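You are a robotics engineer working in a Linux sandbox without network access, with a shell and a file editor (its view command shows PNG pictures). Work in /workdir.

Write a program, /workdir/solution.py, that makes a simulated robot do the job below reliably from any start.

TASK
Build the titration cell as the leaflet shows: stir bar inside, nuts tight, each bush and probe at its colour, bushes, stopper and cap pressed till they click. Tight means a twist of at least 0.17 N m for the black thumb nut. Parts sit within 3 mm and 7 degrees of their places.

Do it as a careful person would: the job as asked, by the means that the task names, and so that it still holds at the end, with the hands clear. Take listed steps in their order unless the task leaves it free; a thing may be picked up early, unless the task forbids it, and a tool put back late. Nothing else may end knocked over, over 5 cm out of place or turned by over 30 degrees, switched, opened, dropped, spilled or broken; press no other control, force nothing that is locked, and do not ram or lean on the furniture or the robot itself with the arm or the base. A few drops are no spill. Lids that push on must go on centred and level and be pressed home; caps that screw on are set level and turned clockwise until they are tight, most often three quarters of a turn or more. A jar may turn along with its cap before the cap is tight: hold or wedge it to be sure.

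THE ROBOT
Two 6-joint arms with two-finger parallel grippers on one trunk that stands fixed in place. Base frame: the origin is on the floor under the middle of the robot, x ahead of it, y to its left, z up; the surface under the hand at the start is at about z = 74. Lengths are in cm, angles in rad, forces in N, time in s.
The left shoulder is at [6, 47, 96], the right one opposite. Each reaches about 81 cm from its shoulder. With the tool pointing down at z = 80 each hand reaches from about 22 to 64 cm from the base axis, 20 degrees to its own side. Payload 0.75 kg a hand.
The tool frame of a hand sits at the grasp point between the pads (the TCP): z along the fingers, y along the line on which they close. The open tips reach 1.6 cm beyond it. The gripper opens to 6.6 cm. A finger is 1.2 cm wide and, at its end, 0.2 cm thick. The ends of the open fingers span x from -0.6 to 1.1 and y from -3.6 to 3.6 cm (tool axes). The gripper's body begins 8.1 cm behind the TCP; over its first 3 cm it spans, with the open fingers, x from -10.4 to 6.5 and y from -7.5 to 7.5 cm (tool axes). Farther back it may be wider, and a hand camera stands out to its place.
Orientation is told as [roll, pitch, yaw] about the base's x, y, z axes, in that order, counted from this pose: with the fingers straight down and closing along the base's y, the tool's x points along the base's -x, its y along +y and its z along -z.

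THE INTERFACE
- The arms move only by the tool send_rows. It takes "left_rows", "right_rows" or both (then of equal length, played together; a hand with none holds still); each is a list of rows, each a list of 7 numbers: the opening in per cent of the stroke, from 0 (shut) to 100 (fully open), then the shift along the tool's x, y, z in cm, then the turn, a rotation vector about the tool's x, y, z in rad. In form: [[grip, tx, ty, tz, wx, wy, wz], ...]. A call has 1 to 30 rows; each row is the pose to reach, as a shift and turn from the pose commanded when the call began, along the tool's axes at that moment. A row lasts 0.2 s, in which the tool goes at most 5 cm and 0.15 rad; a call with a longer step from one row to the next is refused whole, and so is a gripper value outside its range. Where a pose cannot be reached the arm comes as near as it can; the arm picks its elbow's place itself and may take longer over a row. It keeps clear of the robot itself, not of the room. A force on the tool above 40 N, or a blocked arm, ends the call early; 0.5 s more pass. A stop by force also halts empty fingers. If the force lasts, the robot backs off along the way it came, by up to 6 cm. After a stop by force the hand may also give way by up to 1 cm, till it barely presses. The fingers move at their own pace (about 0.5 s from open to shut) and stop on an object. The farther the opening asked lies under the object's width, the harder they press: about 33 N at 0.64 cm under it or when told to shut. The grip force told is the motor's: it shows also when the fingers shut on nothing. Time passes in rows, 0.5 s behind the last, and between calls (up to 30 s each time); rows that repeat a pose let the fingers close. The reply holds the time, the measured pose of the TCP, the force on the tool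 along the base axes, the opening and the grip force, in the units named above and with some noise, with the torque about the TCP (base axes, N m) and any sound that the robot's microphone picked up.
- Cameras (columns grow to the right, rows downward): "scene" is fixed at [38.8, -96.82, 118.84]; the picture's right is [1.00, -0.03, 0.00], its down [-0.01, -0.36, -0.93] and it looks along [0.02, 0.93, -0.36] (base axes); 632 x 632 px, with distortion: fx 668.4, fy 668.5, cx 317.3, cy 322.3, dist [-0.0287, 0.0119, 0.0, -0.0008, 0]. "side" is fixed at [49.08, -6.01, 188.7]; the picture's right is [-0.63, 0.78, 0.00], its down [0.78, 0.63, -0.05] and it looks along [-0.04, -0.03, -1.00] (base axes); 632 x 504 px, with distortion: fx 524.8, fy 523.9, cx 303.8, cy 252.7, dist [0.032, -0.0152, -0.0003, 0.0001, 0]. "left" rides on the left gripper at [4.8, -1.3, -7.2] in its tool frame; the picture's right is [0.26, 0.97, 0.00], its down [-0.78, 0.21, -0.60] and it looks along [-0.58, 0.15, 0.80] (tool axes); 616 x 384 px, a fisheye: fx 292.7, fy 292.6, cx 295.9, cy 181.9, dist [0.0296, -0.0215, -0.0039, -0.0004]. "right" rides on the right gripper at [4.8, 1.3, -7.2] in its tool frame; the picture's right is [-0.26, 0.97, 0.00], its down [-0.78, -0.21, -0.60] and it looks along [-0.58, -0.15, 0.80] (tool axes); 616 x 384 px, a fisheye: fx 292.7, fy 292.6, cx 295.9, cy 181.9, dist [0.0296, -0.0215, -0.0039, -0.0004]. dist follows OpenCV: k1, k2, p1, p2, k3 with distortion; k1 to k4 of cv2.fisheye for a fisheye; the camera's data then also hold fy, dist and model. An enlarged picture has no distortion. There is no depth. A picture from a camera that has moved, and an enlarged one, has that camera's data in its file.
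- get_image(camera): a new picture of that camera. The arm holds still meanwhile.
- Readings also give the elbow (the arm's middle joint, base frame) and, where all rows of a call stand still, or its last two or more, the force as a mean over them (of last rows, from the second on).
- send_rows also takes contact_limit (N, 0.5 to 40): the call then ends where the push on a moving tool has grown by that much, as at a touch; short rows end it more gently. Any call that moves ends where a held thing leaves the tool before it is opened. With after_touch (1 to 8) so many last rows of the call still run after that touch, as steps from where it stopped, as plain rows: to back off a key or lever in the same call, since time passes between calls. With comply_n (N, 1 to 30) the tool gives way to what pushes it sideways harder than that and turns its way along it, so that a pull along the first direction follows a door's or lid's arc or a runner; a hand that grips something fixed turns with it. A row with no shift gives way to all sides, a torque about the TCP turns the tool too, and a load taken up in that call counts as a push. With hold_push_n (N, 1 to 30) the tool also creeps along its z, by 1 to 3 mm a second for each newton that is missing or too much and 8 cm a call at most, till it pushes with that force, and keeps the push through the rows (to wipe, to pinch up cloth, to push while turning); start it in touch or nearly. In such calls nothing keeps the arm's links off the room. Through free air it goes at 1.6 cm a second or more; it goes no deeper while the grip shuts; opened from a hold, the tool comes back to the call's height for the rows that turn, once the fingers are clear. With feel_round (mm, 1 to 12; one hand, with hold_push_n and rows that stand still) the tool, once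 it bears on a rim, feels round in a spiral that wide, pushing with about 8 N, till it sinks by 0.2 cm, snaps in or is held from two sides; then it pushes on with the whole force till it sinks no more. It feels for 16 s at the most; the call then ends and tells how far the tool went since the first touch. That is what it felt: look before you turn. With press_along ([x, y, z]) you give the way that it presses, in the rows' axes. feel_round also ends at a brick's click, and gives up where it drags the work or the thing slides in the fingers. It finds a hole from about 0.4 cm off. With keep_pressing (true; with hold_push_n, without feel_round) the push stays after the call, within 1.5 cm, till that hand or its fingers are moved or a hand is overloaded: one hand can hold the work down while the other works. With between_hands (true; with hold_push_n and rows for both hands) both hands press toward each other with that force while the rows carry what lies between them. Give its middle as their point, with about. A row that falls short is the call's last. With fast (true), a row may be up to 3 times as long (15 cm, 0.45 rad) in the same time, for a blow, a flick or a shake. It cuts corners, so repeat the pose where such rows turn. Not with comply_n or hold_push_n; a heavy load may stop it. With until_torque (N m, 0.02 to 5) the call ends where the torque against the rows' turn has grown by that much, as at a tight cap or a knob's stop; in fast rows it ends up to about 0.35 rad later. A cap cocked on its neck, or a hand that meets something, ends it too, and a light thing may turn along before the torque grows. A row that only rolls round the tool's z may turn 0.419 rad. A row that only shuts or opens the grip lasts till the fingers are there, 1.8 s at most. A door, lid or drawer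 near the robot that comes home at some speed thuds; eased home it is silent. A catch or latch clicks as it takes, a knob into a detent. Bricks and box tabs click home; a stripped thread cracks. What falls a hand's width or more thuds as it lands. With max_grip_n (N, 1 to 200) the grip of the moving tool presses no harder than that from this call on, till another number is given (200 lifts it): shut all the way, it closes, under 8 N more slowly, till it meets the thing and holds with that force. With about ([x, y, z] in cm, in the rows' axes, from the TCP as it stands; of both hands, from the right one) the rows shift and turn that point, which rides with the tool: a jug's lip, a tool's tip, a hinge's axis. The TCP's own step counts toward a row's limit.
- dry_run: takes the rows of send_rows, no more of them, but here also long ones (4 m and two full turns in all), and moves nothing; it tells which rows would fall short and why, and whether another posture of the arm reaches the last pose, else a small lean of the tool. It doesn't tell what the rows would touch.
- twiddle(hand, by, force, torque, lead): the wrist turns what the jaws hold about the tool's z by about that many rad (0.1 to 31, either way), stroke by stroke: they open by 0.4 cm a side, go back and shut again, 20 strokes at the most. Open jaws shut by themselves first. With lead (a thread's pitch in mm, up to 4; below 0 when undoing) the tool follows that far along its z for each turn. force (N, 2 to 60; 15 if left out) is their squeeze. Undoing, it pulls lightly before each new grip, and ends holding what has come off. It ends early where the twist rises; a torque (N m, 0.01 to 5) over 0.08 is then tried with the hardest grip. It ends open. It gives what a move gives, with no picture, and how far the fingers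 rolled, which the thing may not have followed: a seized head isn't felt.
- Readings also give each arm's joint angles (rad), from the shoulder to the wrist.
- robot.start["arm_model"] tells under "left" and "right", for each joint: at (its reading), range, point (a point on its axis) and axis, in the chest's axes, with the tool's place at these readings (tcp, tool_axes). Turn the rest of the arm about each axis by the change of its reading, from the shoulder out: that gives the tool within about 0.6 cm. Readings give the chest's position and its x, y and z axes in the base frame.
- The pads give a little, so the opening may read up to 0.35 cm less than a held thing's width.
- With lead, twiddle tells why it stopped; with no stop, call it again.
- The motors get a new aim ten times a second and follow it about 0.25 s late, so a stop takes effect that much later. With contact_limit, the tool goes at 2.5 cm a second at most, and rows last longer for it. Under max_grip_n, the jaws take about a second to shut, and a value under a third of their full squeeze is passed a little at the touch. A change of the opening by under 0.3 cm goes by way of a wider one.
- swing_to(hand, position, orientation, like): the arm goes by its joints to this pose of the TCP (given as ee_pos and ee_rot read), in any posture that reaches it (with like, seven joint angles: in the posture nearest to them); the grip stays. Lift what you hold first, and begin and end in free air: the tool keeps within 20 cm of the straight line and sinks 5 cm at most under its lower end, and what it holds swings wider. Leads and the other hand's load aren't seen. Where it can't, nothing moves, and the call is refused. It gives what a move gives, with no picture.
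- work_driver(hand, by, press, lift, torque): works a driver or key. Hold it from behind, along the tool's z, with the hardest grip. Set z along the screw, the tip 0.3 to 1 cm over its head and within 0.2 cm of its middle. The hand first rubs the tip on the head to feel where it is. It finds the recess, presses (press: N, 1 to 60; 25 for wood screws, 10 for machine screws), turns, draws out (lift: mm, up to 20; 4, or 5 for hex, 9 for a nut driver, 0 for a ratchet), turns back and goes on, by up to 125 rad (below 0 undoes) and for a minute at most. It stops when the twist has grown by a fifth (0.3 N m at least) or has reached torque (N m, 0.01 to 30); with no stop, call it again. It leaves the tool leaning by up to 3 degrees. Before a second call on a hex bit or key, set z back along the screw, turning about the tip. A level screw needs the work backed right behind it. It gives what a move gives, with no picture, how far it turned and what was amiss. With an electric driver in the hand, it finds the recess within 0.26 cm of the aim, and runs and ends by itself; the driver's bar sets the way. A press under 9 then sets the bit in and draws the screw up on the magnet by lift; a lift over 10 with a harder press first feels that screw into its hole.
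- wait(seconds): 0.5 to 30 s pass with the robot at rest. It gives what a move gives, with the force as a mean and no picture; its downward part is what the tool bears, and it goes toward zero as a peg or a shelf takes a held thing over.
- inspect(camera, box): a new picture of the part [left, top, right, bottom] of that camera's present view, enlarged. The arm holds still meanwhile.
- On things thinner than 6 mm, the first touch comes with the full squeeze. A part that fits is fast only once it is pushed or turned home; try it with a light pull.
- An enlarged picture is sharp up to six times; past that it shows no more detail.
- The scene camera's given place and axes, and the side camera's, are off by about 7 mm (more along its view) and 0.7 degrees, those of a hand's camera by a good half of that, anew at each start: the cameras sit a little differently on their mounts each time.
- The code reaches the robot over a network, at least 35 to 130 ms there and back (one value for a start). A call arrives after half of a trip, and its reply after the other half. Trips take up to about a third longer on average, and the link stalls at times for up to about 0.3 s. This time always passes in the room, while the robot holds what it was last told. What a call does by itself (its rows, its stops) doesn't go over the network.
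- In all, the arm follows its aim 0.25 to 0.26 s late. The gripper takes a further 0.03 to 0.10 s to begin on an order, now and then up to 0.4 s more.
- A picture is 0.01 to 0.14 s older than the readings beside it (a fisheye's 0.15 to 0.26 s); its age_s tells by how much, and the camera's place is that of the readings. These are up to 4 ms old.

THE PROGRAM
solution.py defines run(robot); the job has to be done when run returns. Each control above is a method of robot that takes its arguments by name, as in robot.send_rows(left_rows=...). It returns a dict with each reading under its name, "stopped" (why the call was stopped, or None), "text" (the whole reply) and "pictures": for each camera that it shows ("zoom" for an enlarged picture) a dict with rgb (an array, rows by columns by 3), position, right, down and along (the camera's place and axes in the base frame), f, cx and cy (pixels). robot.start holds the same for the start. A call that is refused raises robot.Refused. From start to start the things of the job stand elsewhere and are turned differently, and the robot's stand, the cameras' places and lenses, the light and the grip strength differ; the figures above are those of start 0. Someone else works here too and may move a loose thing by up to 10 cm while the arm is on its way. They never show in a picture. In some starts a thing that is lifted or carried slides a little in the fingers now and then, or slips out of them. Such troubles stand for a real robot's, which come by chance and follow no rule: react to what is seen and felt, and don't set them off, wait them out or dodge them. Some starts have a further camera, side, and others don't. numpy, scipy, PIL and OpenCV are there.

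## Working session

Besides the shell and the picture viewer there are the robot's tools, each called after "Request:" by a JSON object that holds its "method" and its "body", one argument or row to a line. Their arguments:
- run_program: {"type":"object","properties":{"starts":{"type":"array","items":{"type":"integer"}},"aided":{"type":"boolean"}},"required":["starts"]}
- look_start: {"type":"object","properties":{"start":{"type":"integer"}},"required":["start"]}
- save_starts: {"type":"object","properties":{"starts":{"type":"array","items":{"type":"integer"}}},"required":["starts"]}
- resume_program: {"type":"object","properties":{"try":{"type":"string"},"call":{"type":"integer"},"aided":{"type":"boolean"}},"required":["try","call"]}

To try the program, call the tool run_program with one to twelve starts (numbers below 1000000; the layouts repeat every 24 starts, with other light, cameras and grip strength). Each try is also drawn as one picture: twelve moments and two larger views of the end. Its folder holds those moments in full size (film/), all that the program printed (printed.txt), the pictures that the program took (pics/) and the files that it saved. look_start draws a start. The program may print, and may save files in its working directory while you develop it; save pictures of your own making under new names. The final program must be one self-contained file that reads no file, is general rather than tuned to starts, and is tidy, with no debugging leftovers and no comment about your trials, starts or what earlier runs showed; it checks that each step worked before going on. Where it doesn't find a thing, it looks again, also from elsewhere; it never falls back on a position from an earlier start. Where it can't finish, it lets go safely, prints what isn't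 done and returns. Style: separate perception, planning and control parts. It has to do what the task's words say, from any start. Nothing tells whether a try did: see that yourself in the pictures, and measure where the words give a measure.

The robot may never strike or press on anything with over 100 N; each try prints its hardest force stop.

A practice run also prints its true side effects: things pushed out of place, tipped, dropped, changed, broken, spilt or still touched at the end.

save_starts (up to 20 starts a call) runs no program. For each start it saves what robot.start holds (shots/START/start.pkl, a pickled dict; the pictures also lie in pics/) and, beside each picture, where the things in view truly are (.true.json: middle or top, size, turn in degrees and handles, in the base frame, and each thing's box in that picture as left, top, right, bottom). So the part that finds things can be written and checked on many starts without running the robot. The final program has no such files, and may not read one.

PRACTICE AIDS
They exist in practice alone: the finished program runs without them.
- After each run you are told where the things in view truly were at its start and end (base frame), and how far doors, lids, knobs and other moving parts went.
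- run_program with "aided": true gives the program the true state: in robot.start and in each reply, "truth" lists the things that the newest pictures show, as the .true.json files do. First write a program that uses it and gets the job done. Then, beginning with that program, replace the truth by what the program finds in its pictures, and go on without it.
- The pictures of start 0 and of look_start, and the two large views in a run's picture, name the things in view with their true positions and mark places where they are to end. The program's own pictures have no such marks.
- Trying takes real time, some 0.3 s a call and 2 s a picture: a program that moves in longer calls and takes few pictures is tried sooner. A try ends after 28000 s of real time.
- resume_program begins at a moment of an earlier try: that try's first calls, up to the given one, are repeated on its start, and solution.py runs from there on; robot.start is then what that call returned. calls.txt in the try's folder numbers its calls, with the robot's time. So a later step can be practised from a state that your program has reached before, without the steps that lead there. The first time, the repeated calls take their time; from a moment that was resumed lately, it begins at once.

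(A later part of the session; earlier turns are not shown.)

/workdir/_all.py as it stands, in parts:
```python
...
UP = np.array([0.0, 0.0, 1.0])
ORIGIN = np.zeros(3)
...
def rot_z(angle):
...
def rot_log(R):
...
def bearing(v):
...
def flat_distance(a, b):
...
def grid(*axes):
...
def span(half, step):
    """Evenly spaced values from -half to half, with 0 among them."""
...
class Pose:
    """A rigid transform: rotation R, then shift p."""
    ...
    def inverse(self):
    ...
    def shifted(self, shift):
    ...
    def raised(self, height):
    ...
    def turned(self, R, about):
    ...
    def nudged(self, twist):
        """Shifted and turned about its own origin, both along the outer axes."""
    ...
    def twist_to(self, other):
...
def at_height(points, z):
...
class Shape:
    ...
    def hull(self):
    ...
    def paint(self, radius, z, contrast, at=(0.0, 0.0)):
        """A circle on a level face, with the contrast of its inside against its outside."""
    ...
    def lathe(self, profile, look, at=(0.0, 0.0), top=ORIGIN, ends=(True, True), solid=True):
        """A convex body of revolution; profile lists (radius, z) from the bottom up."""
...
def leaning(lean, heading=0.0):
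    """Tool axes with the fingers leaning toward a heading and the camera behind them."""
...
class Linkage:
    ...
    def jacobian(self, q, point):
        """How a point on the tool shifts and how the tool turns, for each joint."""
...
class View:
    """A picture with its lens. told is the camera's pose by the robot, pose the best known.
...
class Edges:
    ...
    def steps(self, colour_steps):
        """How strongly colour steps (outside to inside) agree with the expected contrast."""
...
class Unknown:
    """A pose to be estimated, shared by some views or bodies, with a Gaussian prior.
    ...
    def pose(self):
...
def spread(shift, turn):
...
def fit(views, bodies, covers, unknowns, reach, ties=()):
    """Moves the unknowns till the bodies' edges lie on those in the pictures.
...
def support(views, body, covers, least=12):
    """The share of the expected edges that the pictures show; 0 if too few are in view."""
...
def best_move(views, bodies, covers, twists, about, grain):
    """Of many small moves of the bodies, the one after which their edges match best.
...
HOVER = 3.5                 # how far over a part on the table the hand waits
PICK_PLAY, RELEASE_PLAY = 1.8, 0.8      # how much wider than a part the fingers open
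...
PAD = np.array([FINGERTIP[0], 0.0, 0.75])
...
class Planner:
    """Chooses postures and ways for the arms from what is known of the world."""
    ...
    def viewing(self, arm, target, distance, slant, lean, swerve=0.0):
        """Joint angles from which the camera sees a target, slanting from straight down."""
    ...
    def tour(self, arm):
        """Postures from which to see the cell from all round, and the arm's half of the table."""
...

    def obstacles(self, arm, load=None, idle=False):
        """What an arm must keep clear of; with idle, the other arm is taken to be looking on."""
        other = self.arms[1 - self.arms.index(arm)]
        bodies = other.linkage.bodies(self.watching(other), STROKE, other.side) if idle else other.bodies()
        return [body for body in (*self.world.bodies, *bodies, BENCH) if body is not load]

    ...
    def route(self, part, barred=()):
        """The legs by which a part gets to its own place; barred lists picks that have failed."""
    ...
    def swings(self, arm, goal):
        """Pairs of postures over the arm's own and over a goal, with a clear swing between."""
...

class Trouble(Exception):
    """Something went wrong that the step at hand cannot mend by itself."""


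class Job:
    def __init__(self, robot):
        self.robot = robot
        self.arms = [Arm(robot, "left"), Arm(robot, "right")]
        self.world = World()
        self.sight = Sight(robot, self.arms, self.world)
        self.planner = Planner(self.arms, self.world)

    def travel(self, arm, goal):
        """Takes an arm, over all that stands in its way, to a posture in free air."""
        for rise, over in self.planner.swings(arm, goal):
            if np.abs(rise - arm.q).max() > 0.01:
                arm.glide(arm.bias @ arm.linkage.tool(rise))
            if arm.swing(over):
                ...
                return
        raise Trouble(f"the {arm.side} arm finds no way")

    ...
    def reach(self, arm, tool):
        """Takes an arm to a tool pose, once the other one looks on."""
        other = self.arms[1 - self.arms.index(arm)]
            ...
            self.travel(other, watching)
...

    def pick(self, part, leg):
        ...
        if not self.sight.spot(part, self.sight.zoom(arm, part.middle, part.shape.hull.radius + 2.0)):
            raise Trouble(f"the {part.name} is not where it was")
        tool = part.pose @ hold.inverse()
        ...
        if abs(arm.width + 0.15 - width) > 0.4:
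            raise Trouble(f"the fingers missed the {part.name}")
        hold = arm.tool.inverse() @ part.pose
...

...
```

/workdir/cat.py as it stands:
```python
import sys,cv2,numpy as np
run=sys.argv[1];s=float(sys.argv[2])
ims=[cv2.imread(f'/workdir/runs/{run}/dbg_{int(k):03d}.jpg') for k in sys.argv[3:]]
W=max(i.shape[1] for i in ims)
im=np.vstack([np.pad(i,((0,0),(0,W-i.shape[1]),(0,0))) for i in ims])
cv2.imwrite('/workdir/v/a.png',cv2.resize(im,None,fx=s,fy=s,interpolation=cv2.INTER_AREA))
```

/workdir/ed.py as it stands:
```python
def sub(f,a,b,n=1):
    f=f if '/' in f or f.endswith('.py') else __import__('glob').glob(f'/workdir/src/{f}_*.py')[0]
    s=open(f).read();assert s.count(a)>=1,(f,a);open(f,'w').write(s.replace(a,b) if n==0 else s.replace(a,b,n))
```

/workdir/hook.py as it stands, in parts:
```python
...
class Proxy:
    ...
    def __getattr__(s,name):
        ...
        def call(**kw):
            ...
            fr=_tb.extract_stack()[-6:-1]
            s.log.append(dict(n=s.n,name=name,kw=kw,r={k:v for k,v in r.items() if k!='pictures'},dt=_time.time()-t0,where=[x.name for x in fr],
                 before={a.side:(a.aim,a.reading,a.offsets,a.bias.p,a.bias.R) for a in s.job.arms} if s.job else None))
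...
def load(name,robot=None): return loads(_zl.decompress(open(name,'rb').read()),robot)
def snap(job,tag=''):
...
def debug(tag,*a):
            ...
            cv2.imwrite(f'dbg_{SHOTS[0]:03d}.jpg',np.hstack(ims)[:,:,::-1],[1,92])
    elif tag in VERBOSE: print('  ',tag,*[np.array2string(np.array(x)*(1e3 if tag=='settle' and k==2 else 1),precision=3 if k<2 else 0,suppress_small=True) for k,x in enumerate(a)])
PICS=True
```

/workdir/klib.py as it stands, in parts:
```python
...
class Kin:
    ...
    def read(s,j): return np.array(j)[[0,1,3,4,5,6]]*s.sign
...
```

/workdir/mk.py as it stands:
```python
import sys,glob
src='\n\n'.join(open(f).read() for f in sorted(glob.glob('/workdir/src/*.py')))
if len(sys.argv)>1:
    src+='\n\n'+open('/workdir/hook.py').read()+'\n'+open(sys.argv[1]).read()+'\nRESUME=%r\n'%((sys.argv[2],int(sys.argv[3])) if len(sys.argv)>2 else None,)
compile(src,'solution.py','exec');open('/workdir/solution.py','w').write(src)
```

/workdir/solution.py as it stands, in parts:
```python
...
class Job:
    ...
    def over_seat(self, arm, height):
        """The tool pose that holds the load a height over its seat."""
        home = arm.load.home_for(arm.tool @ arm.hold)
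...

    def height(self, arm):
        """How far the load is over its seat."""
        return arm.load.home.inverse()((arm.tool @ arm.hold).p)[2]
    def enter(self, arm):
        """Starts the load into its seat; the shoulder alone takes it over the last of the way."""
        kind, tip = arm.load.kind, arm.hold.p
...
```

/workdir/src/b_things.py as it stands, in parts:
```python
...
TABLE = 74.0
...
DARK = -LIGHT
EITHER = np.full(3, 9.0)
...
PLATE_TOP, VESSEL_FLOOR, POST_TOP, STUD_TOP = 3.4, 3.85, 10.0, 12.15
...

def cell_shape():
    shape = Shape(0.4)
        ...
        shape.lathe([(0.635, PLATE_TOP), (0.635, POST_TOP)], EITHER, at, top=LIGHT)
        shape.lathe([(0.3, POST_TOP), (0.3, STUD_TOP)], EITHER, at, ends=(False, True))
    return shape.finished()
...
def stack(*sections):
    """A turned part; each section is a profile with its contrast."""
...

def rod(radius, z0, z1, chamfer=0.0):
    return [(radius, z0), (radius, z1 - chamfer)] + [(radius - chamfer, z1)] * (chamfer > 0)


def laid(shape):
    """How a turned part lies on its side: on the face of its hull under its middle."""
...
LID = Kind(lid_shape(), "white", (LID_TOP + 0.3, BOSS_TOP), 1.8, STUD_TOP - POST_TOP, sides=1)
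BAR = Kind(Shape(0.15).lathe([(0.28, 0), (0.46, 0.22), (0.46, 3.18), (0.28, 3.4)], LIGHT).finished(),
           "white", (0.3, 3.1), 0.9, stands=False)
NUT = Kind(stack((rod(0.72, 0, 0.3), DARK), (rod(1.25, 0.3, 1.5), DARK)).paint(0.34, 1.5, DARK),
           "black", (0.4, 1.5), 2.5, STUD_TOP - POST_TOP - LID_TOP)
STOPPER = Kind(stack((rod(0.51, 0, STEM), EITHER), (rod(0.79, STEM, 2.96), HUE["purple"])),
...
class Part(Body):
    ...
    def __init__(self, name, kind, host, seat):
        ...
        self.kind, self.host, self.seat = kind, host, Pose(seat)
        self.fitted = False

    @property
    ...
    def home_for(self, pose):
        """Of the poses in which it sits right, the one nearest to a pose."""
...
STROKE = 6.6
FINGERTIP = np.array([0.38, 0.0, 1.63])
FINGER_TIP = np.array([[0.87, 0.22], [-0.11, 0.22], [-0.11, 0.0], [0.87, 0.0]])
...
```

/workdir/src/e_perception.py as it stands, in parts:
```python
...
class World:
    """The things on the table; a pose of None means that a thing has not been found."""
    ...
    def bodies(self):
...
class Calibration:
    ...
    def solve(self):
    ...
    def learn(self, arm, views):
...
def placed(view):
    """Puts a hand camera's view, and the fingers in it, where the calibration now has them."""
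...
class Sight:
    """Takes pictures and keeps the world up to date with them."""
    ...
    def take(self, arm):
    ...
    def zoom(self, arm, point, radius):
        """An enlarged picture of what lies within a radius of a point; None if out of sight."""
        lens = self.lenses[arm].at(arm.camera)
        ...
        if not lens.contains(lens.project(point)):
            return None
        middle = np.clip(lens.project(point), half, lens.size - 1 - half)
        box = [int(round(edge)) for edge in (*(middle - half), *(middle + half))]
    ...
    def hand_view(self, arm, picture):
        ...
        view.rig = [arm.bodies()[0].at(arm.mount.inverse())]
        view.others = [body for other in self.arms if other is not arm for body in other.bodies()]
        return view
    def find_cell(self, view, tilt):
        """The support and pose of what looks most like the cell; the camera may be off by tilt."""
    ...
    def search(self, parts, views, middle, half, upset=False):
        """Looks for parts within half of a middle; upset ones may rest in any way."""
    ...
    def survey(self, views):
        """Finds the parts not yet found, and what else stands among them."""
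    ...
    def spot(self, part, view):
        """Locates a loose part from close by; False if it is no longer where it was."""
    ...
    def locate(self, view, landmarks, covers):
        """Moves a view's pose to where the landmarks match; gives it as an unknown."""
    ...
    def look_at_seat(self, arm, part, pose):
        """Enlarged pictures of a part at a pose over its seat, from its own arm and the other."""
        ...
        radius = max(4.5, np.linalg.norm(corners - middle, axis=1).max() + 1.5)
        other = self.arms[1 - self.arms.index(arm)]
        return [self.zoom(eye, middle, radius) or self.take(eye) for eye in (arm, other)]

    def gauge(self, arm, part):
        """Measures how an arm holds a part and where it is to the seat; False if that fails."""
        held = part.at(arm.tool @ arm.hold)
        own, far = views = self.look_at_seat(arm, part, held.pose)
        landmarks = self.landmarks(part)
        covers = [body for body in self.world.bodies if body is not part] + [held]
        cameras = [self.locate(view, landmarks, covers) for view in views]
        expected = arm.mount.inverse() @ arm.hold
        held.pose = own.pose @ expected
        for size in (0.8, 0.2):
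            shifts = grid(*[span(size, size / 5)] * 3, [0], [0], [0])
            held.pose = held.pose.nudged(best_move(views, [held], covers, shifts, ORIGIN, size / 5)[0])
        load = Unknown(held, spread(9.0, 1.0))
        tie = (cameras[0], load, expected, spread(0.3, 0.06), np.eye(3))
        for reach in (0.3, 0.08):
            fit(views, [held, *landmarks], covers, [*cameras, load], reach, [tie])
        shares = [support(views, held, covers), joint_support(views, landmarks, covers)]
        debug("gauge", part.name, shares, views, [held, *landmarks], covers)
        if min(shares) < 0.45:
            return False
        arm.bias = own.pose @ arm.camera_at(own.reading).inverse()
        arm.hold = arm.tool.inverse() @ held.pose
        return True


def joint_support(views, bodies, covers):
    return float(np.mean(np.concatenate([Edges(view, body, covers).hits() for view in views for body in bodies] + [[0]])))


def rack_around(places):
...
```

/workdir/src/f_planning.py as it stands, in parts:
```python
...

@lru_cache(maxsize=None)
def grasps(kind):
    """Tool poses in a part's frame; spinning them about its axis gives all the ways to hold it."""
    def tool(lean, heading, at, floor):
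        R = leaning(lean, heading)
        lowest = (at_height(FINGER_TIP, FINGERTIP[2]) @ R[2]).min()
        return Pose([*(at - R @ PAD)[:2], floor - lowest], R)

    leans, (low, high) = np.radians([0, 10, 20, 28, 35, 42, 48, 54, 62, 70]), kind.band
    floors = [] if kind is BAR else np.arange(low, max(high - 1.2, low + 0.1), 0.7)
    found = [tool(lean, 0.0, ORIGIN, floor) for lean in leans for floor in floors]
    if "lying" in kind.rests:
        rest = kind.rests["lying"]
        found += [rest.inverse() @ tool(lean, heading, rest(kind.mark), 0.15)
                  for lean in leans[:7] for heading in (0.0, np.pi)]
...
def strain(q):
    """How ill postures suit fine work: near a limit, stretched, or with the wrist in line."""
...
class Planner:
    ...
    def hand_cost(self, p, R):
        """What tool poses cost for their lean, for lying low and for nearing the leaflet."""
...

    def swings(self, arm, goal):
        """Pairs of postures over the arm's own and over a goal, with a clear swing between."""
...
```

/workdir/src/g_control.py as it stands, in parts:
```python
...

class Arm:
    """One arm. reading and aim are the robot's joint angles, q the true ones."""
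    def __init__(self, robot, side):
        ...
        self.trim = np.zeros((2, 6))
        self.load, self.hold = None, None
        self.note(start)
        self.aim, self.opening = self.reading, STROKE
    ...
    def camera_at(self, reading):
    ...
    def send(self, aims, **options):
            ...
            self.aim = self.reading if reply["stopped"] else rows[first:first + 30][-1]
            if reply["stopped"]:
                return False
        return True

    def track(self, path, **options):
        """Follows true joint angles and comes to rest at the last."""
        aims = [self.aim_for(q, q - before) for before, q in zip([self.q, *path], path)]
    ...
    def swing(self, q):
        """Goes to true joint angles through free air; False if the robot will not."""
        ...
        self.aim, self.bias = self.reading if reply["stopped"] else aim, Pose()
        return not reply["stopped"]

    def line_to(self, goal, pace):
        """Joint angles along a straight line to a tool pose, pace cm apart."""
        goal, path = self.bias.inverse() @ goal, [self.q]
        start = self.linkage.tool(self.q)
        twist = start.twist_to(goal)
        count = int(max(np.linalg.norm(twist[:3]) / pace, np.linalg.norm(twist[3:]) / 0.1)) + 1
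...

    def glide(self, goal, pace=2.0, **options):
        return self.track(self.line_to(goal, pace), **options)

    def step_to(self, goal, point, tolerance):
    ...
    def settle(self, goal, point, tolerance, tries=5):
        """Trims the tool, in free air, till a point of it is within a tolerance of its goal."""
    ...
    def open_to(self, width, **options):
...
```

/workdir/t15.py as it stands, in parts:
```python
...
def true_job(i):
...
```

View /workdir/v/a.png

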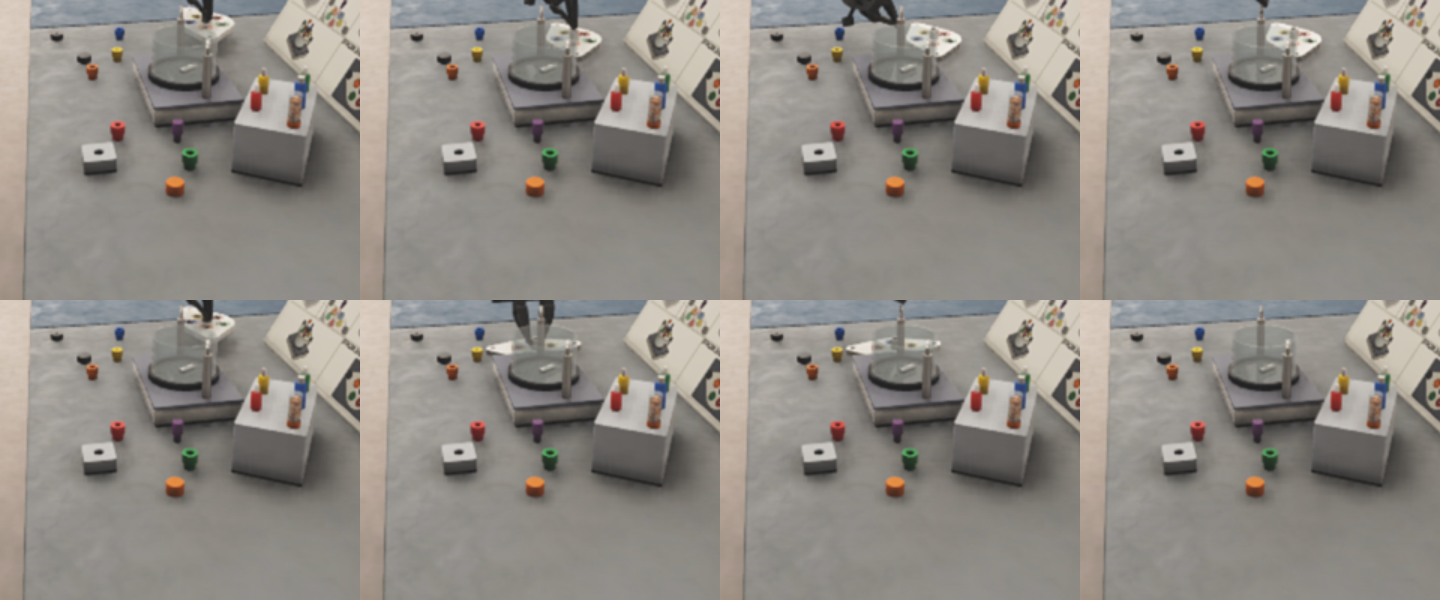

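```bash
cd /workdir; export OMP_NUM_THREADS=1; cat > src/h_job.py <<'E'
# ======================================================================================
# The job
# ======================================================================================


class Job:
    def __init__(self, robot):
        self.robot = robot
        self.arms = [Arm(robot, "left"), Arm(robot, "right")]
        self.world = World()
        self.sight = Sight(robot, self.arms, self.world)
        self.planner = Planner(self.arms, self.world)

    # Getting about

    def travel(self, arm, goal):
        """Takes an arm, over all that stands in its way, to a posture in free air."""
        for rise, over in self.planner.swings(arm, goal):
            if np.abs(rise - arm.q).max() > 0.01:
                arm.glide(arm.bias @ arm.linkage.tool(rise))
            if arm.swing(over):
                arm.glide(arm.linkage.tool(goal))
                return
        raise Trouble(f"the {arm.side} arm finds no way")

    def stand_by(self, arm):
        watching = self.planner.watching(arm)
        if np.linalg.norm(arm.tool.p - arm.linkage.tool(watching).p) > 2.0:
            arm.opening = STROKE
            self.travel(arm, watching)

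    def reach(self, arm, tool):
        """Takes an arm to a tool pose, once the other one looks on."""
        self.stand_by(arm.other)
        self.travel(arm, arm.linkage.solve(tool.p, tool.R))

    # Looking

    def explore(self):
        sight = self.sight
        share, self.world.cell.pose = sight.find_cell(View(self.robot.start["pictures"]["scene"]), 0.012)
        views = []
        self.stand_by(self.arms[1])
        for arm in self.arms:
            own = []
            for posture in self.planner.tour(arm):
                self.travel(arm, posture)
                own.append(sight.take(arm))
            self.stand_by(arm)
            sight.calibration.learn(arm, own)
            views += own
        debug("explored", views)
        sight.survey([placed(view) for view in views])

    def find(self, part):
        """Looks for a part near where it last was, and then all over the table."""
        places = [self.world.cell.pose.p + at for at in ([-12, 22, 0], [3, 22, 0], [-15, -3, 0], [-12, -27, 0], [5, -27, 0])]
        if part.last_seen is not None:
            places.sort(key=lambda place: flat_distance(place, part.last_seen))
            places.insert(0, part.last_seen * [1, 1, 0] + UP * TABLE)
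        for place in places:
            arm = min(self.arms, key=lambda arm: flat_distance(arm.linkage.shoulder, place))
            self.stand_by(arm.other)
            arm.opening, views = STROKE, []
            for posture in self.planner.round_trip(arm, place):
                self.travel(arm, posture)
                views.append(self.sight.take(arm))
            self.sight.search([part], views, place, (16.0, 16.0), upset=True)
            if part.pose is not None:
                return
        raise Trouble(f"the {part.name} is nowhere to be seen")

    # Handling

    def pick(self, part, leg):
        arm, width = leg.arm, part.kind.width
        hold = leg.pick.inverse() @ part.pose
        arm.opening = width + PICK_PLAY
        self.reach(arm, leg.pick.raised(HOVER))
        if not self.sight.spot(part, self.sight.zoom(arm, part.middle, part.shape.hull.radius + 2.0)):
            part.lose(part.middle)
            raise Trouble(f"the {part.name} is not where it was")
        tool = part.pose @ hold.inverse()
        arm.glide(tool.raised(HOVER - 1.0), tool)
        arm.settle(tool, PAD, spread((0.13, 0.13, 0.15), 0.03))
        arm.open_to(0.0)
        debug("grip", arm.width, hold.twist_to(arm.tool.inverse() @ part.pose))
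        if abs(arm.width + 0.1 - width) > 0.4:
            raise Trouble(f"the fingers missed the {part.name}")
        hold = arm.tool.inverse() @ part.pose
        arm.load, arm.hold = part, hold.shifted(-hold(part.kind.mark) * [0, 1, 0])
        arm.glide(arm.tool.raised(leg.start.rise))

    def release(self, arm, rise):
        part, arm.load = arm.load, None
        part.pose = arm.tool @ arm.hold
        arm.rest()
        arm.open_to(part.kind.width + RELEASE_PLAY)
        arm.glide(arm.tool.raised(rise))

    def set_down(self, arm, place):
        part, tool = arm.load, place.pose @ arm.hold.inverse()
        self.reach(arm, tool.raised(place.rise))
        arm.glide(tool.raised(0.0 if part.kind is BAR and place.pose.p[2] > TABLE + 2 else -0.2), pace=1.0)
        self.release(arm, place.rise)
        part.pose = place.pose

    def over_seat(self, arm, height):
        """The tool pose that holds the load a height over its seat."""
        home = arm.load.home_for(arm.tool @ arm.hold)
        return home.shifted(home.axis * height) @ arm.hold.inverse()

    def height(self, arm):
        """How far the load is over its seat."""
        return arm.load.home.inverse()((arm.tool @ arm.hold).p)[2]

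    def enter(self, arm):
        """Starts the load into its seat; the shoulder alone takes it over the last of the way."""
        kind, tip = arm.load.kind, arm.hold.p
        mouth = arm.line_to(self.over_seat(arm, kind.entry), 9.0)[-1]
        lift = np.eye(6)[1] / arm.linkage.jacobian(mouth, arm.linkage.tool(mouth)(tip))[2, 1]
        poise = arm.bias @ arm.linkage.tool(mouth + 0.4 * lift)
        arm.glide(poise)
        arm.settle(poise, tip, spread((0.06, 0.06, 0.25), (0.02, 0.02, 0.008 if kind is LID else 0.1)), 6)
        down = arm.q - lift * (self.height(arm) - kind.entry + 0.2)
        arm.track([(arm.q + down) / 2, down])
        debug("enter", self, arm)
        arm.glide(self.over_seat(arm, kind.entry - 0.8), pace=0.3)
        debug("enter", self, arm)
        return self.height(arm) < kind.entry - 0.35

    def fetch(self, part):
        """Gets a part into a hand that can take it to its own place; gives that hand's leg."""
        while True:
            if part.pose is None:
                self.find(part)
            legs = self.planner.route(part)
            if not legs:
                raise Trouble(f"there is no way to bring the {part.name} to its place")
            self.pick(part, legs[0])
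            if len(legs) == 1:
                return legs[0]
            self.set_down(legs[0].arm, legs[0].end)
E
python3 - <<'E'
from ed import sub
sub('b','''        self.fitted = False
''','''        self.fitted, self.last_seen = False, None

    def lose(self, near):
        self.pose, self.last_seen = None, near
''')
sub('g','''class Arm:''','''class Trouble(Exception):
    """Something went wrong that the step at hand cannot mend by itself."""


class Arm:''')
sub('g','''        self.load, self.hold = None, None
''','''        self.other, self.load, self.hold = None, None, None
''')
sub('g','''            if reply["stopped"]:
                return False
        return True
''','''            if reply["stopped"]:
                if not options:
                    raise Trouble(reply["stopped"])
                return False
        return True
''')
sub('g','''        return not reply["stopped"]
''','''        if reply["stopped"]:
            raise Trouble(reply["stopped"])
        return True
''')
sub('g','''    def line_to(self, goal, pace):
        """Joint angles along a straight line to a tool pose, pace cm apart."""
        goal, path = self.bias.inverse() @ goal, [self.q]
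        start = self.linkage.tool(self.q)
''','''    def line_to(self, goal, pace, q=None):
        """Joint angles along a straight line to a tool pose, pace cm apart."""
        goal, path = self.bias.inverse() @ goal, [self.q if q is None else q]
        start = self.linkage.tool(path[0])
''')
sub('g','''    def glide(self, goal, pace=2.0, **options):
        return self.track(self.line_to(goal, pace), **options)
''','''    def glide(self, *goals, pace=2.0, **options):
        path = []
        for goal in goals:
            path += self.line_to(goal, pace, path[-1] if path else None)
        return self.track(path, **options)

    def rest(self):
        """Takes all strain off the joints."""
        self.track([self.q])
''')
sub('h','''        self.world = World()
''','''        self.arms[0].other, self.arms[1].other = self.arms[::-1]
        self.world = World()
''')
sub('e','''        other = self.arms[1 - self.arms.index(arm)]
        return [self.zoom(eye, middle, radius) or self.take(eye) for eye in (arm, other)]''','''        return [self.zoom(eye, middle, radius) for eye in (arm, arm.other)]''')
sub('e','''a point; None if out of sight."""''','''a point, or else a plain one."""''')
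sub('e','''            return None
        middle = np.clip''','''            return self.take(arm)
        middle = np.clip''')
sub('e','''view.others = [body for other in self.arms if other is not arm for body in other.bodies()]''','''view.others = arm.other.bodies()''')
sub('f','''        other = self.arms[1 - self.arms.index(arm)]
''','''        other = arm.other
''')
sub('f','''    def obstacles(self''','''    def round_trip(self, arm, place):
        """Postures from which to see what lies around a place on the table."""
        return [self.viewing(arm, place, distance, slant, slant - 0.3, swerve)
                for distance, slant, swerve in ((30, 0.3, 0.0), (29, 0.6, 0.6), (29, 0.6, -0.6))]

    def obstacles(self''')
s=open('hook.py').read()
s=s.replace('''    elif tag in VERBOSE:''','''    elif tag=='explored': GLOBAL['views']=a[0]
    elif tag=='enter' and tag in VERBOSE: st(*a,'  enter')
    elif tag in VERBOSE:''')+'''GLOBAL={}
def st(job,arm,tag=''): print(tag,'h %.2f'%job.height(arm),(arm.tool@arm.hold).twist_to(arm.load.home_for(arm.tool@arm.hold))[[0,1,3,4,5]]*[1,1,57,57,57],'F',arm.force,'T',arm.torque,'w',arm.width)
def upgrade(job):
    job.views=None;job.sight.calibration=None
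    for a,b in zip(job.arms,job.arms[::-1]):
        a.other=b
        for k,v in dict(trim=np.zeros((2,6)),load=None,hold=None).items(): a.__dict__.setdefault(k,v)
    for p in job.world.parts: p.__dict__.setdefault('last_seen',None)
    return {p.name:p for p in job.world.parts}
'''
open('hook.py','w').write(s)
E
cat > x/lid.py <<'E'
STATE='/workdir/v/009_start2.bin'
VERBOSE={'enter','grip'}
def main(job):
    P=upgrade(job);lid=P['lid'];leg=job.fetch(lid);arm=leg.arm
    job.reach(arm,(leg.end.pose@arm.hold.inverse()).raised(leg.end.rise-0.4))
    job.sight.gauge(arm,lid);st(job,arm)
    if not job.enter(arm): return
    arm.glide(job.over_seat(arm,-0.3),pace=0.5);st(job,arm)
    job.sight.gauge(arm,lid);st(job,arm)
    job.release(arm,2.5);lid.fitted=True;lid.pose=lid.home
    snap(job)
    nut=P['right thumb nut'];nut.pose,P['left thumb nut'].pose=P['left thumb nut'].pose,nut.pose;nut=P['left thumb nut'];leg=job.fetch(nut);arm=leg.arm
    job.reach(arm,(leg.end.pose@arm.hold.inverse()).raised(leg.end.rise-0.4))
    job.sight.gauge(arm,nut);st(job,arm)
    job.enter(arm)
    job.sight.gauge(arm,nut);st(job,arm)
    snap(job)
    for k in range(3):
      for s in (0.7,-0.7):
        c=nut.home.p;tool=arm.tool.turned(rot_z(s),c)
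        if s>0:
            arm.open_to(3.3);arm.hold=arm.hold
        else: arm.open_to(0)
        path=[arm.q]
        for u in np.linspace(0,1,7)[1:]: path+=arm.line_to(arm.tool.turned(rot_z(s*u),c).raised(-0.3*(s<0)),9,path[-1])
        arm.track(path[1:]);st(job,arm,s)
      job.sight.gauge(arm,nut);st(job,arm)
E
python3 mk.py x/lid.py 009_start2 60
```

```text
(no output)
```

Request:
{"method": "resume_program", "body": {
  "try": "009_start2",
  "call": 60
}}

```text
start 2: the program ran to its end; ended at 200 s after 82 calls; force stops 0; side effects: tc nut0 is still touched; picture: runs/015_start2/film.png
truly, at the start (base frame, cm): long stir bar middle [41.6, -7.5, 74.5], turned -49.0 degrees; cell lid middle [63.1, 16.3, 75.5], turned 89.0 degrees; blue electrode middle [63.1, -24.2, 79.8], turned -122.0 degrees; yellow temperature probe middle [60.2, -19.5, 79.4], turned -122.0 degrees; red dosing tip middle [57.5, -23.7, 79.6], turned -122.0 degrees; green gas frit middle [65.7, -20.0, 79.4], turned -122.0 degrees; orange drying tube middle [60.5, -28.5, 81.3], turned -122.0 degrees; black thumb nut middle [34.4, 22.6, 74.7], turned 132.0 degrees; black thumb nut middle [38.7, 10.5, 74.7], turned 145.0 degrees; blue port bush middle [46.5, 21.1, 75.1], turned 108.0 degrees; yellow port bush middle [44.6, 10.4, 75.1], turned 136.0 degrees; red port bush middle [41.1, -16.2, 75.1], turned -6.0 degrees; green port bush middle [49.0, -24.7, 75.1], turned -84.0 degrees; orange port bush middle [39.6, 3.6, 75.1], turned 149.0 degrees; orange drying tube cap middle [46.1, -29.0, 74.6], turned 64.0 degrees; purple stopper middle [48.9, -18.4, 75.5], turned 54.0 degrees
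truly, at the end (base frame, cm): long stir bar middle [41.6, -7.5, 74.5], turned -49.0 degrees; cell lid middle [53.0, -5.0, 85.5], turned -90.0 degrees; blue electrode middle [63.1, -24.2, 79.8], turned -122.0 degrees; yellow temperature probe middle [60.2, -19.5, 79.4], turned -122.0 degrees; red dosing tip middle [57.5, -23.7, 79.6], turned -122.0 degrees; green gas frit middle [65.7, -20.0, 79.4], turned -122.0 degrees; orange drying tube middle [60.5, -28.5, 81.3], turned -122.0 degrees; black thumb nut middle [54.4, 2.8, 86.3], turned 11.0 degrees; black thumb nut middle [38.7, 10.5, 74.7], turned 145.0 degrees; blue port bush middle [46.5, 21.1, 75.1], turned 108.0 degrees; yellow port bush middle [44.6, 10.4, 75.1], turned 136.0 degrees; red port bush middle [41.1, -16.2, 75.1], turned -6.0 degrees; green port bush middle [49.0, -24.7, 75.1], turned -84.0 degrees; orange port bush middle [39.6, 3.6, 75.1], turned 149.0 degrees; orange drying tube cap middle [46.1, -29.0, 74.6], turned 64.0 degrees; purple stopper middle [48.9, -18.4, 75.5], turned 54.0 degrees
  spot#1 lid 0.98
   grip 1.75 [-0.123 -0.009  0.056 -0.001 -0.008 -0.004]
  spot#2 lid 1.0
   grip 1.72 [ 0.132  0.158 -0.058 -0.005  0.003  0.003]
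  gauge#3 lid [0.98 0.84]
 h 2.30 [ 0.17 -0.26 -0.5  -0.54 -0.06] F [-3.5  4.   1.2] T [ 0.11  0.   -0.07] w 1.72
  enter h 1.58 [ 0.07 -0.06  0.37 -0.34  0.08] F [-3.9  2.2  1.7] T [ 0.18  0.1  -0.13] w 1.72
  enter h 1.00 [-0.05 -0.14 -0.24 -0.32 -0.22] F [-15.1  15.    1.2] T [ 0.03  0.21 -0.1 ] w 1.72
 h 0.00 [-0.06 -0.06 -0.12 -0.12 -0.13] F [0.7 0.  6.7] T [ 0.34  0.15 -0.17] w 1.72
  gauge#4 lid [0.99 0.75]
 h 0.02 [-0.08 -0.04 -0.09  0.06 -0.16] F [0.7 0.  6.7] T [ 0.34  0.15 -0.17] w 1.72
[99] t=57 cpu=10 
  spot#5 left thumb nut 0.82
   grip 2.39 [ 0.08  -0.022  0.07  -0.006  0.001  0.019]
  gauge#6 left thumb nut [0.67 0.92]
 h 1.77 [ 0.12  0.   -0.15 -0.81  0.  ] F [ 1.1 -1.3  4.4] T [ 0.25  0.16 -0.02] w 2.39
  enter h 1.09 [ 0.08  0.02 -0.19 -0.31  0.  ] F [-5.4  2.9  5.1] T [ 0.24  0.13 -0.08] w 2.38
  enter h 0.62 [ 0.    0.07  0.05  0.22 -0.  ] F [ 0.7 -1.3  7.5] T [ 0.38  0.17 -0.02] w 2.38
  gauge#7 left thumb nut [0.71 0.92]
 h 0.61 [ 0.01  0.06 -0.43  0.28 -0.  ] F [ 0.7 -1.3  7.5] T [ 0.38  0.17 -0.02] w 2.38
[124] t=86 cpu=13 
0.7 h 0.76 [-0.14  0.09 -0.44  0.49 -0.  ] F [-10.6  14.3   1.2] T [-0.16 -0.19 -0.15] w 3.26
-0.7 h 0.79 [-0.15  0.22 -0.15  1.23 -0.  ] F [-12.   10.4   5. ] T [ 0.17 -0.03 -0.02] w 2.34
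  gauge#8 left thumb nut [0.73 0.9 ]
 h 0.59 [-0.01  0.04 -0.54  0.49 -0.  ] F [-12.   10.4   5. ] T [ 0.17 -0.03 -0.02] w 2.34
0.7 h 0.74 [-0.25 -0.02 -0.56  0.5  -0.  ] F [-11.9  15.    0.6] T [-0.16 -0.1  -0.23] w 3.32
-0.7 h 0.75 [-0.18  0.25  0.15  0.91 -0.  ] F [-12.3  10.5   3.4] T [-0.08 -0.22  0.02] w 2.36
  gauge#9 left thumb nut [0.74 0.92]
 h 0.58 [ 0.    0.06 -0.35  0.18  0.  ] F [-12.3  10.5   3.4] T [-0.08 -0.22  0.02] w 2.36
0.7 h 0.68 [-0.23  0.09 -0.2   0.57 -0.  ] F [-11.9  15.3   1.2] T [-0.22 -0.07 -0.17] w 3.35
-0.7 h 0.79 [-0.26  0.3  -0.12  1.35 -0.  ] F [-5.4  4.7  6.5] T [ 0.35  0.19 -0.04] w 2.08
  gauge#10 left thumb nut [0.75 0.94]
 h 0.57 [-0.    0.07 -0.31  0.22 -0.  ] F [-5.4  4.7  6.5] T [ 0.35  0.19 -0.04] w 2.08
```

```bash
cd /workdir; python3 cat.py 015_start2 1 6 10
```

```text
(no output)
```

View /workdir/v/a.png

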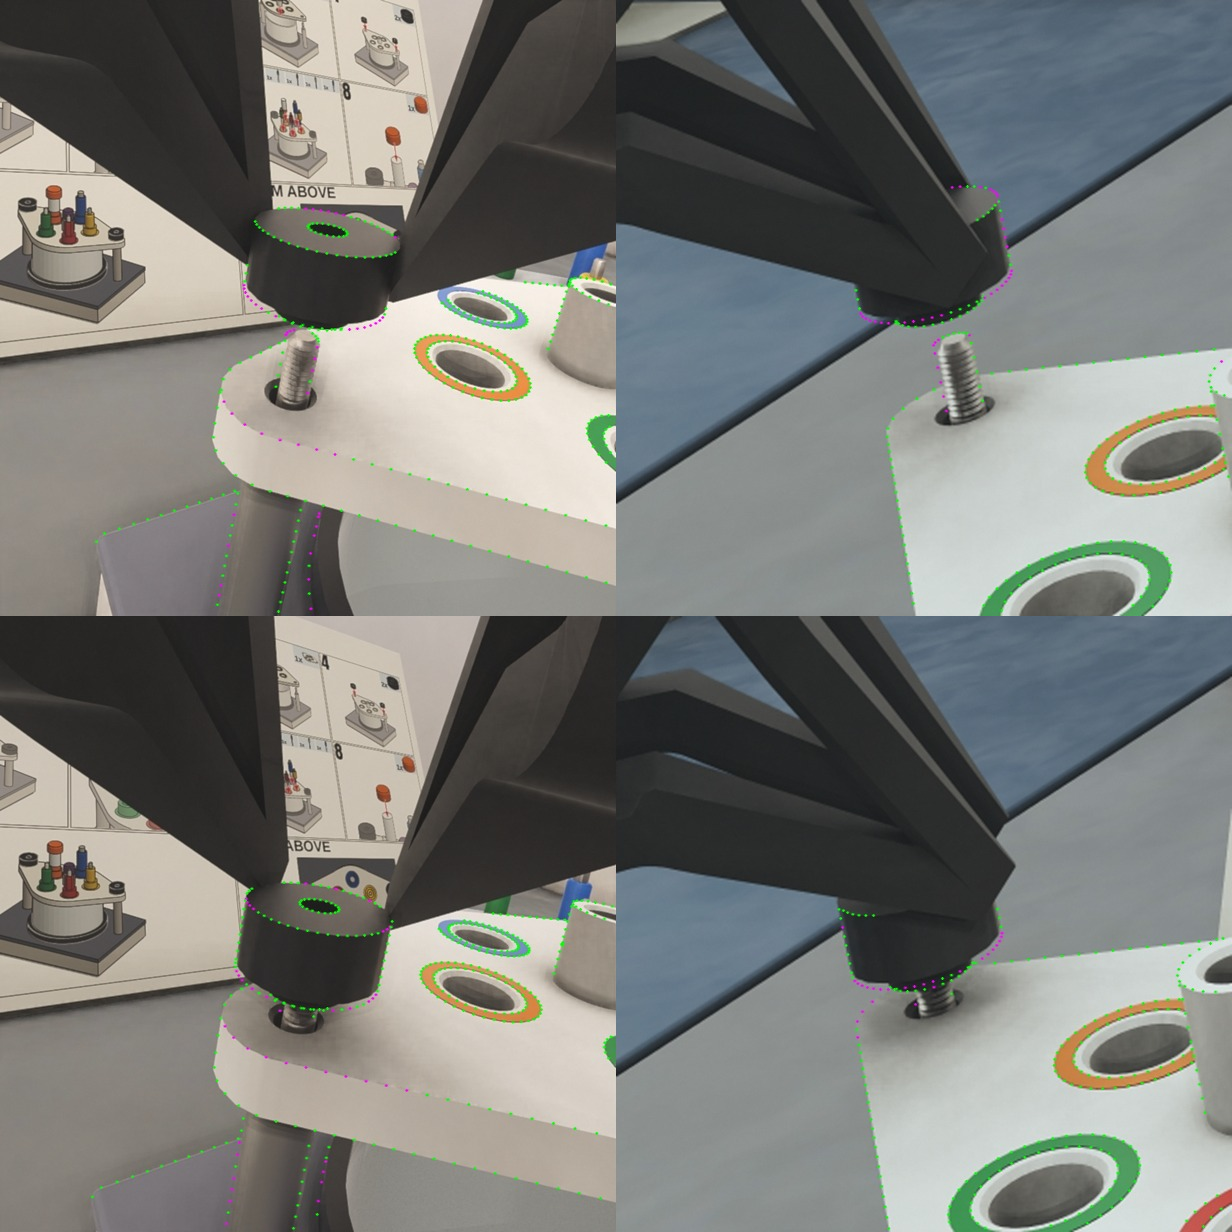

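```bash
cd /workdir; export OMP_NUM_THREADS=1; python3 - <<'E'
from ed import sub
sub('b','''stack((rod(0.72, 0, 0.3), DARK), (rod(1.25, 0.3, 1.5), DARK)).paint(0.34, 1.5, DARK),
           "black", (0.4, 1.5)''','''stack((rod(0.72, 0, 0.4), DARK), (rod(1.24, 0.4, 1.5), DARK)).paint(0.34, 1.5, DARK),
           "black", (0.3, 1.5)''')
sub('b','''shape.lathe([(0.3, POST_TOP), (0.3, STUD_TOP)], EITHER''','''shape.lathe(rod(0.29, POST_TOP, STUD_TOP + 0.05, 0.1), EITHER''')
sub('b','''def rod(radius, z0, z1, chamfer=0.0):
    return [(radius, z0), (radius, z1 - chamfer)] + [(radius - chamfer, z1)] * (chamfer > 0)


''','')
sub('b','''def cell_shape():''','''def rod(radius, z0, z1, chamfer=0.0):
    return [(radius, z0), (radius, z1 - chamfer)] + [(radius - chamfer, z1)] * (chamfer > 0)


def cell_shape():''')
sub('f','''@lru_cache(maxsize=None)
def grasps(kind):
    """Tool poses in a part's frame; spinning them about its axis gives all the ways to hold it."""
    def tool(lean, heading, at, floor):
        R = leaning(lean, heading)
        lowest = (at_height(FINGER_TIP, FINGERTIP[2]) @ R[2]).min()
        return Pose([*(at - R @ PAD)[:2], floor - lowest], R)

''','''def pinch(lean, heading, at, floor):
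    """The tool pose with the pads over a point and the fingertips just at a floor."""
    R = leaning(lean, heading)
    lowest = (at_height(FINGER_TIP, FINGERTIP[2]) @ R[2]).min()
    return Pose([*(at - R @ PAD)[:2], floor - lowest], R)


@lru_cache(maxsize=None)
def grasps(kind):
    """Tool poses in a part's frame; spinning them about its axis gives all the ways to hold it."""
''')
s=open('src/f_planning.py').read()
s=s.replace('[tool(lean, 0.0, ORIGIN, floor) for','[pinch(lean, 0.0, ORIGIN, floor) for').replace('@ tool(lean,','@ pinch(lean,')
open('src/f_planning.py','w').write(s)
sub('f','''    def swings(self''','''    def stroke(self, nut):
        """The arm that can turn a nut farthest in one go, and its tool poses for that, clockwise."""
        strokes = []
        for arm, lean in itertools.product(self.arms, np.radians(np.arange(5, 56, 5))):
            at, tools = nut.home.p, []
            ahead = bearing(at - arm.linkage.shoulder)
            for sense in (-1, 1):
                tools.reverse()
                q = arm.linkage.solve(at, leaning(lean, ahead))
                for turn in np.arange(sense > 0, 14) * 0.12 * -sense:
                    tool = pinch(lean, ahead - turn, at, at[2] + NUT.band[0])
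                    before, q = q, arm.linkage.solve(tool.p + UP * 0.6, tool.R, q)
                    if (strain(q) + self.hand_cost(tool.p[None], tool.R[None])[0] > 2.0
                            or abs(q[4]) < 0.25 or turn and np.abs(q - before).max() > 0.3):
                        break
                    tools.append(tool)
            strokes.append((len(tools) * np.cos(lean), arm, tools[::-1]))
        return max(strokes, key=lambda stroke: stroke[0])[1:]

    def swings(self''')
E
cat > t22.py <<'E'
from t15 import *
for i in (0,1,2,5,6,14,15,18,23):
    j=true_job(i)
    out=[]
    for p in j.world.steps[2]:
        a,T=j.planner.stroke(p);q=[a.linkage.solve(t.p,t.R) for t in T]
        out.append(f"{a.side} lean {np.degrees(np.pi-T[0].tilt):.0f} n {len(T)} turn {rot_log(T[1].R@T[0].R.T)[2]*(len(T)-1):.2f} {q[0]} {q[len(q)//2][[2,4]]}")
    print(i,*out)
E
python3 t22.py
```

```text
0 left lean 5 n 27 turn -3.12 [-0.76  1.    0.58  0.09  1.56 -1.59] [0.77 1.38] right lean 5 n 27 turn -3.12 [ 0.71  1.    0.58  0.09  1.56 -1.59] [0.77 1.38]
1 left lean 40 n 11 turn -1.20 [-0.82  1.07  0.6   0.54  0.99 -0.91] [0.92 0.62] right lean 35 n 19 turn -2.16 [ 0.4   1.05  0.6   0.6   1.33 -1.35] [1.25 0.57]
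2 left lean 40 n 17 turn -1.92 [-0.92  1.07  0.59  0.67  1.23 -1.29] [1.21 0.48] right lean 15 n 25 turn -2.88 [ 0.53  1.03  0.53  0.26  1.56 -1.52] [1.04 1.07]
5 left lean 35 n 15 turn -1.68 [-0.78  1.07  0.55  0.54  1.2  -1.1 ] [1.05 0.67] right lean 35 n 15 turn -1.68 [ 0.49  1.07  0.56  0.54  1.2  -1.1 ] [1.05 0.67]
6 right lean 25 n 19 turn -2.16 [ 0.67  1.04  0.56  0.41  1.39 -1.25] [1.08 0.86] right lean 5 n 27 turn -3.12 [ 0.56  0.68  1.18  0.09  1.28 -1.61] [1.27 1.15]
14 right lean 35 n 15 turn -1.68 [ 0.6   1.05  0.6   0.54  1.18 -1.12] [1.07 0.66] right lean 5 n 27 turn -3.12 [ 0.52  0.87  0.83  0.09  1.44 -1.6 ] [0.96 1.29]
15 left lean 5 n 27 turn -3.12 [-0.62  0.68  1.18  0.09  1.28 -1.61] [1.27 1.15] left lean 25 n 19 turn -2.16 [-0.93  1.04  0.56  0.41  1.4  -1.25] [1.08 0.86]
18 right lean 10 n 25 turn -2.88 [ 0.81  1.02  0.55  0.17  1.56 -1.5 ] [0.91 1.23] right lean 5 n 27 turn -3.12 [ 0.62  0.54  1.43  0.09  1.17 -1.63] [1.51 1.05]
23 left lean 5 n 27 turn -3.12 [-0.82  0.79  0.98  0.09  1.37 -1.6 ] [1.1  1.23] right lean 5 n 27 turn -3.12 [ 0.77  0.79  0.98  0.09  1.37 -1.6 ] [1.1  1.23]
```

```bash
cd /workdir; export OMP_NUM_THREADS=1; python3 - <<'E'
from ed import sub
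s=open('src/e_perception.py').read()
a=s.index('    def gauge(self');b=s.index('def joint_support')
s=s[:a]+'''    def gauge(self, arm, part):
        """Measures where a part, held or not, and an arm are to the part's seat; False if that fails."""
        held = arm.load is part
        body = part.at(arm.tool @ arm.hold if held else part.pose)
        own, _ = views = self.look_at_seat(arm, part, body.pose)
        landmarks = self.landmarks(part)
        covers = [other for other in self.world.bodies if other is not part] + [body]
        cameras = [self.locate(view, landmarks, covers) for view in views]
        unknown, ties = Unknown(body, spread(0.5, 0.05)), []
        if held:
            expected = arm.mount.inverse() @ arm.hold
            body.pose, unknown = own.pose @ expected, Unknown(body, spread(9.0, 1.0))
            ties = [(cameras[0], unknown, expected, spread(0.3, 0.06), np.eye(3))]
        for size in (0.8, 0.2):
            shifts = grid(*[span(size, size / 5)] * 3, [0], [0], [0])
            body.pose = body.pose.nudged(best_move(views, [body], covers, shifts, ORIGIN, size / 5)[0])
        for reach in (0.3, 0.08):
            fit(views, [body, *landmarks], covers, [*cameras, unknown], reach, ties)
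        shares = [support(views, body, covers), joint_support(views, landmarks, covers)]
        debug("gauge", part.name, shares, views, [body, *landmarks], covers)
        if min(shares) < 0.45:
            return False
        arm.bias, part.pose = own.pose @ arm.camera_at(own.reading).inverse(), body.pose
        if held:
            arm.hold = arm.tool.inverse() @ body.pose
        return True


'''+s[b:]
open('src/e_perception.py','w').write(s)
E
cat > x/nut.py <<'E'
STATE='/workdir/v/009_start2.bin'
VERBOSE={'enter','grip'}
def main(job):
    P=upgrade(job);lid=P['lid'];leg=job.fetch(lid);arm=leg.arm
    job.reach(arm,(leg.end.pose@arm.hold.inverse()).raised(leg.end.rise-0.4))
    job.sight.gauge(arm,lid)
    if not job.enter(arm): return
    arm.glide(job.over_seat(arm,-0.3),pace=0.5)
    job.release(arm,2.5);job.sight.gauge(arm,lid);lid.fitted=True;print(lid.home.twist_to(lid.pose))
    nut=P['right thumb nut'];nut.pose,P['left thumb nut'].pose=P['left thumb nut'].pose,nut.pose;nut=P['left thumb nut'];leg=job.fetch(nut);arm=leg.arm
    job.reach(arm,(leg.end.pose@arm.hold.inverse()).raised(leg.end.rise-0.4))
    job.sight.gauge(arm,nut);st(job,arm)
    job.enter(arm)
    job.release(arm,2.5)
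    arm,T=job.planner.stroke(nut);arc=0.12*(len(T)-1)
    job.reach(arm,T[len(T)//2].raised(3));job.sight.gauge(arm,nut);h=nut.home.inverse()(nut.pose.p)[2];print('h',h)
    snap(job)
    arm.opening=3.5;arm.glide(T[len(T)//2].raised(h));arm.glide(*[t.raised(h) for t in T[len(T)//2::-1]])
    grip=12;down=0
    for k in range(40):
        arm.open_to(0,max_grip_n=grip);e0=arm.tool.twist_to(T[0].raised(h))
        h=max(h-0.1*arc/6.28,0)
        arm.glide(*[t.raised(h) for t in T[1:]])
        e=arm.tool.twist_to(T[-1].raised(h))
        print(k,grip,'h %.2f'%h,e0[:3],e[:3],'lag %.0f'%(e[5]*1e3),'Tz %.2f'%(arm.torque@arm.tool.axis),arm.torque,'q6 %.0f'%((arm.aim-arm.reading)[5]*1e3),arm.width,job.robot.log[-1]['r']['left_gripper_force'])
        arm.open_to(3.5)
        if k%4==3:
            job.sight.gauge(arm,nut);h=nut.home.inverse()(nut.pose.p)[2];print('h',h)
        if h<0.03:
            down+=1
            if down>3: grip+=5
            if grip>40: break
        arm.glide(*[t.raised(h) for t in T[-2::-1]])
E
python3 mk.py x/nut.py 009_start2 60
```

```text
(no output)
```

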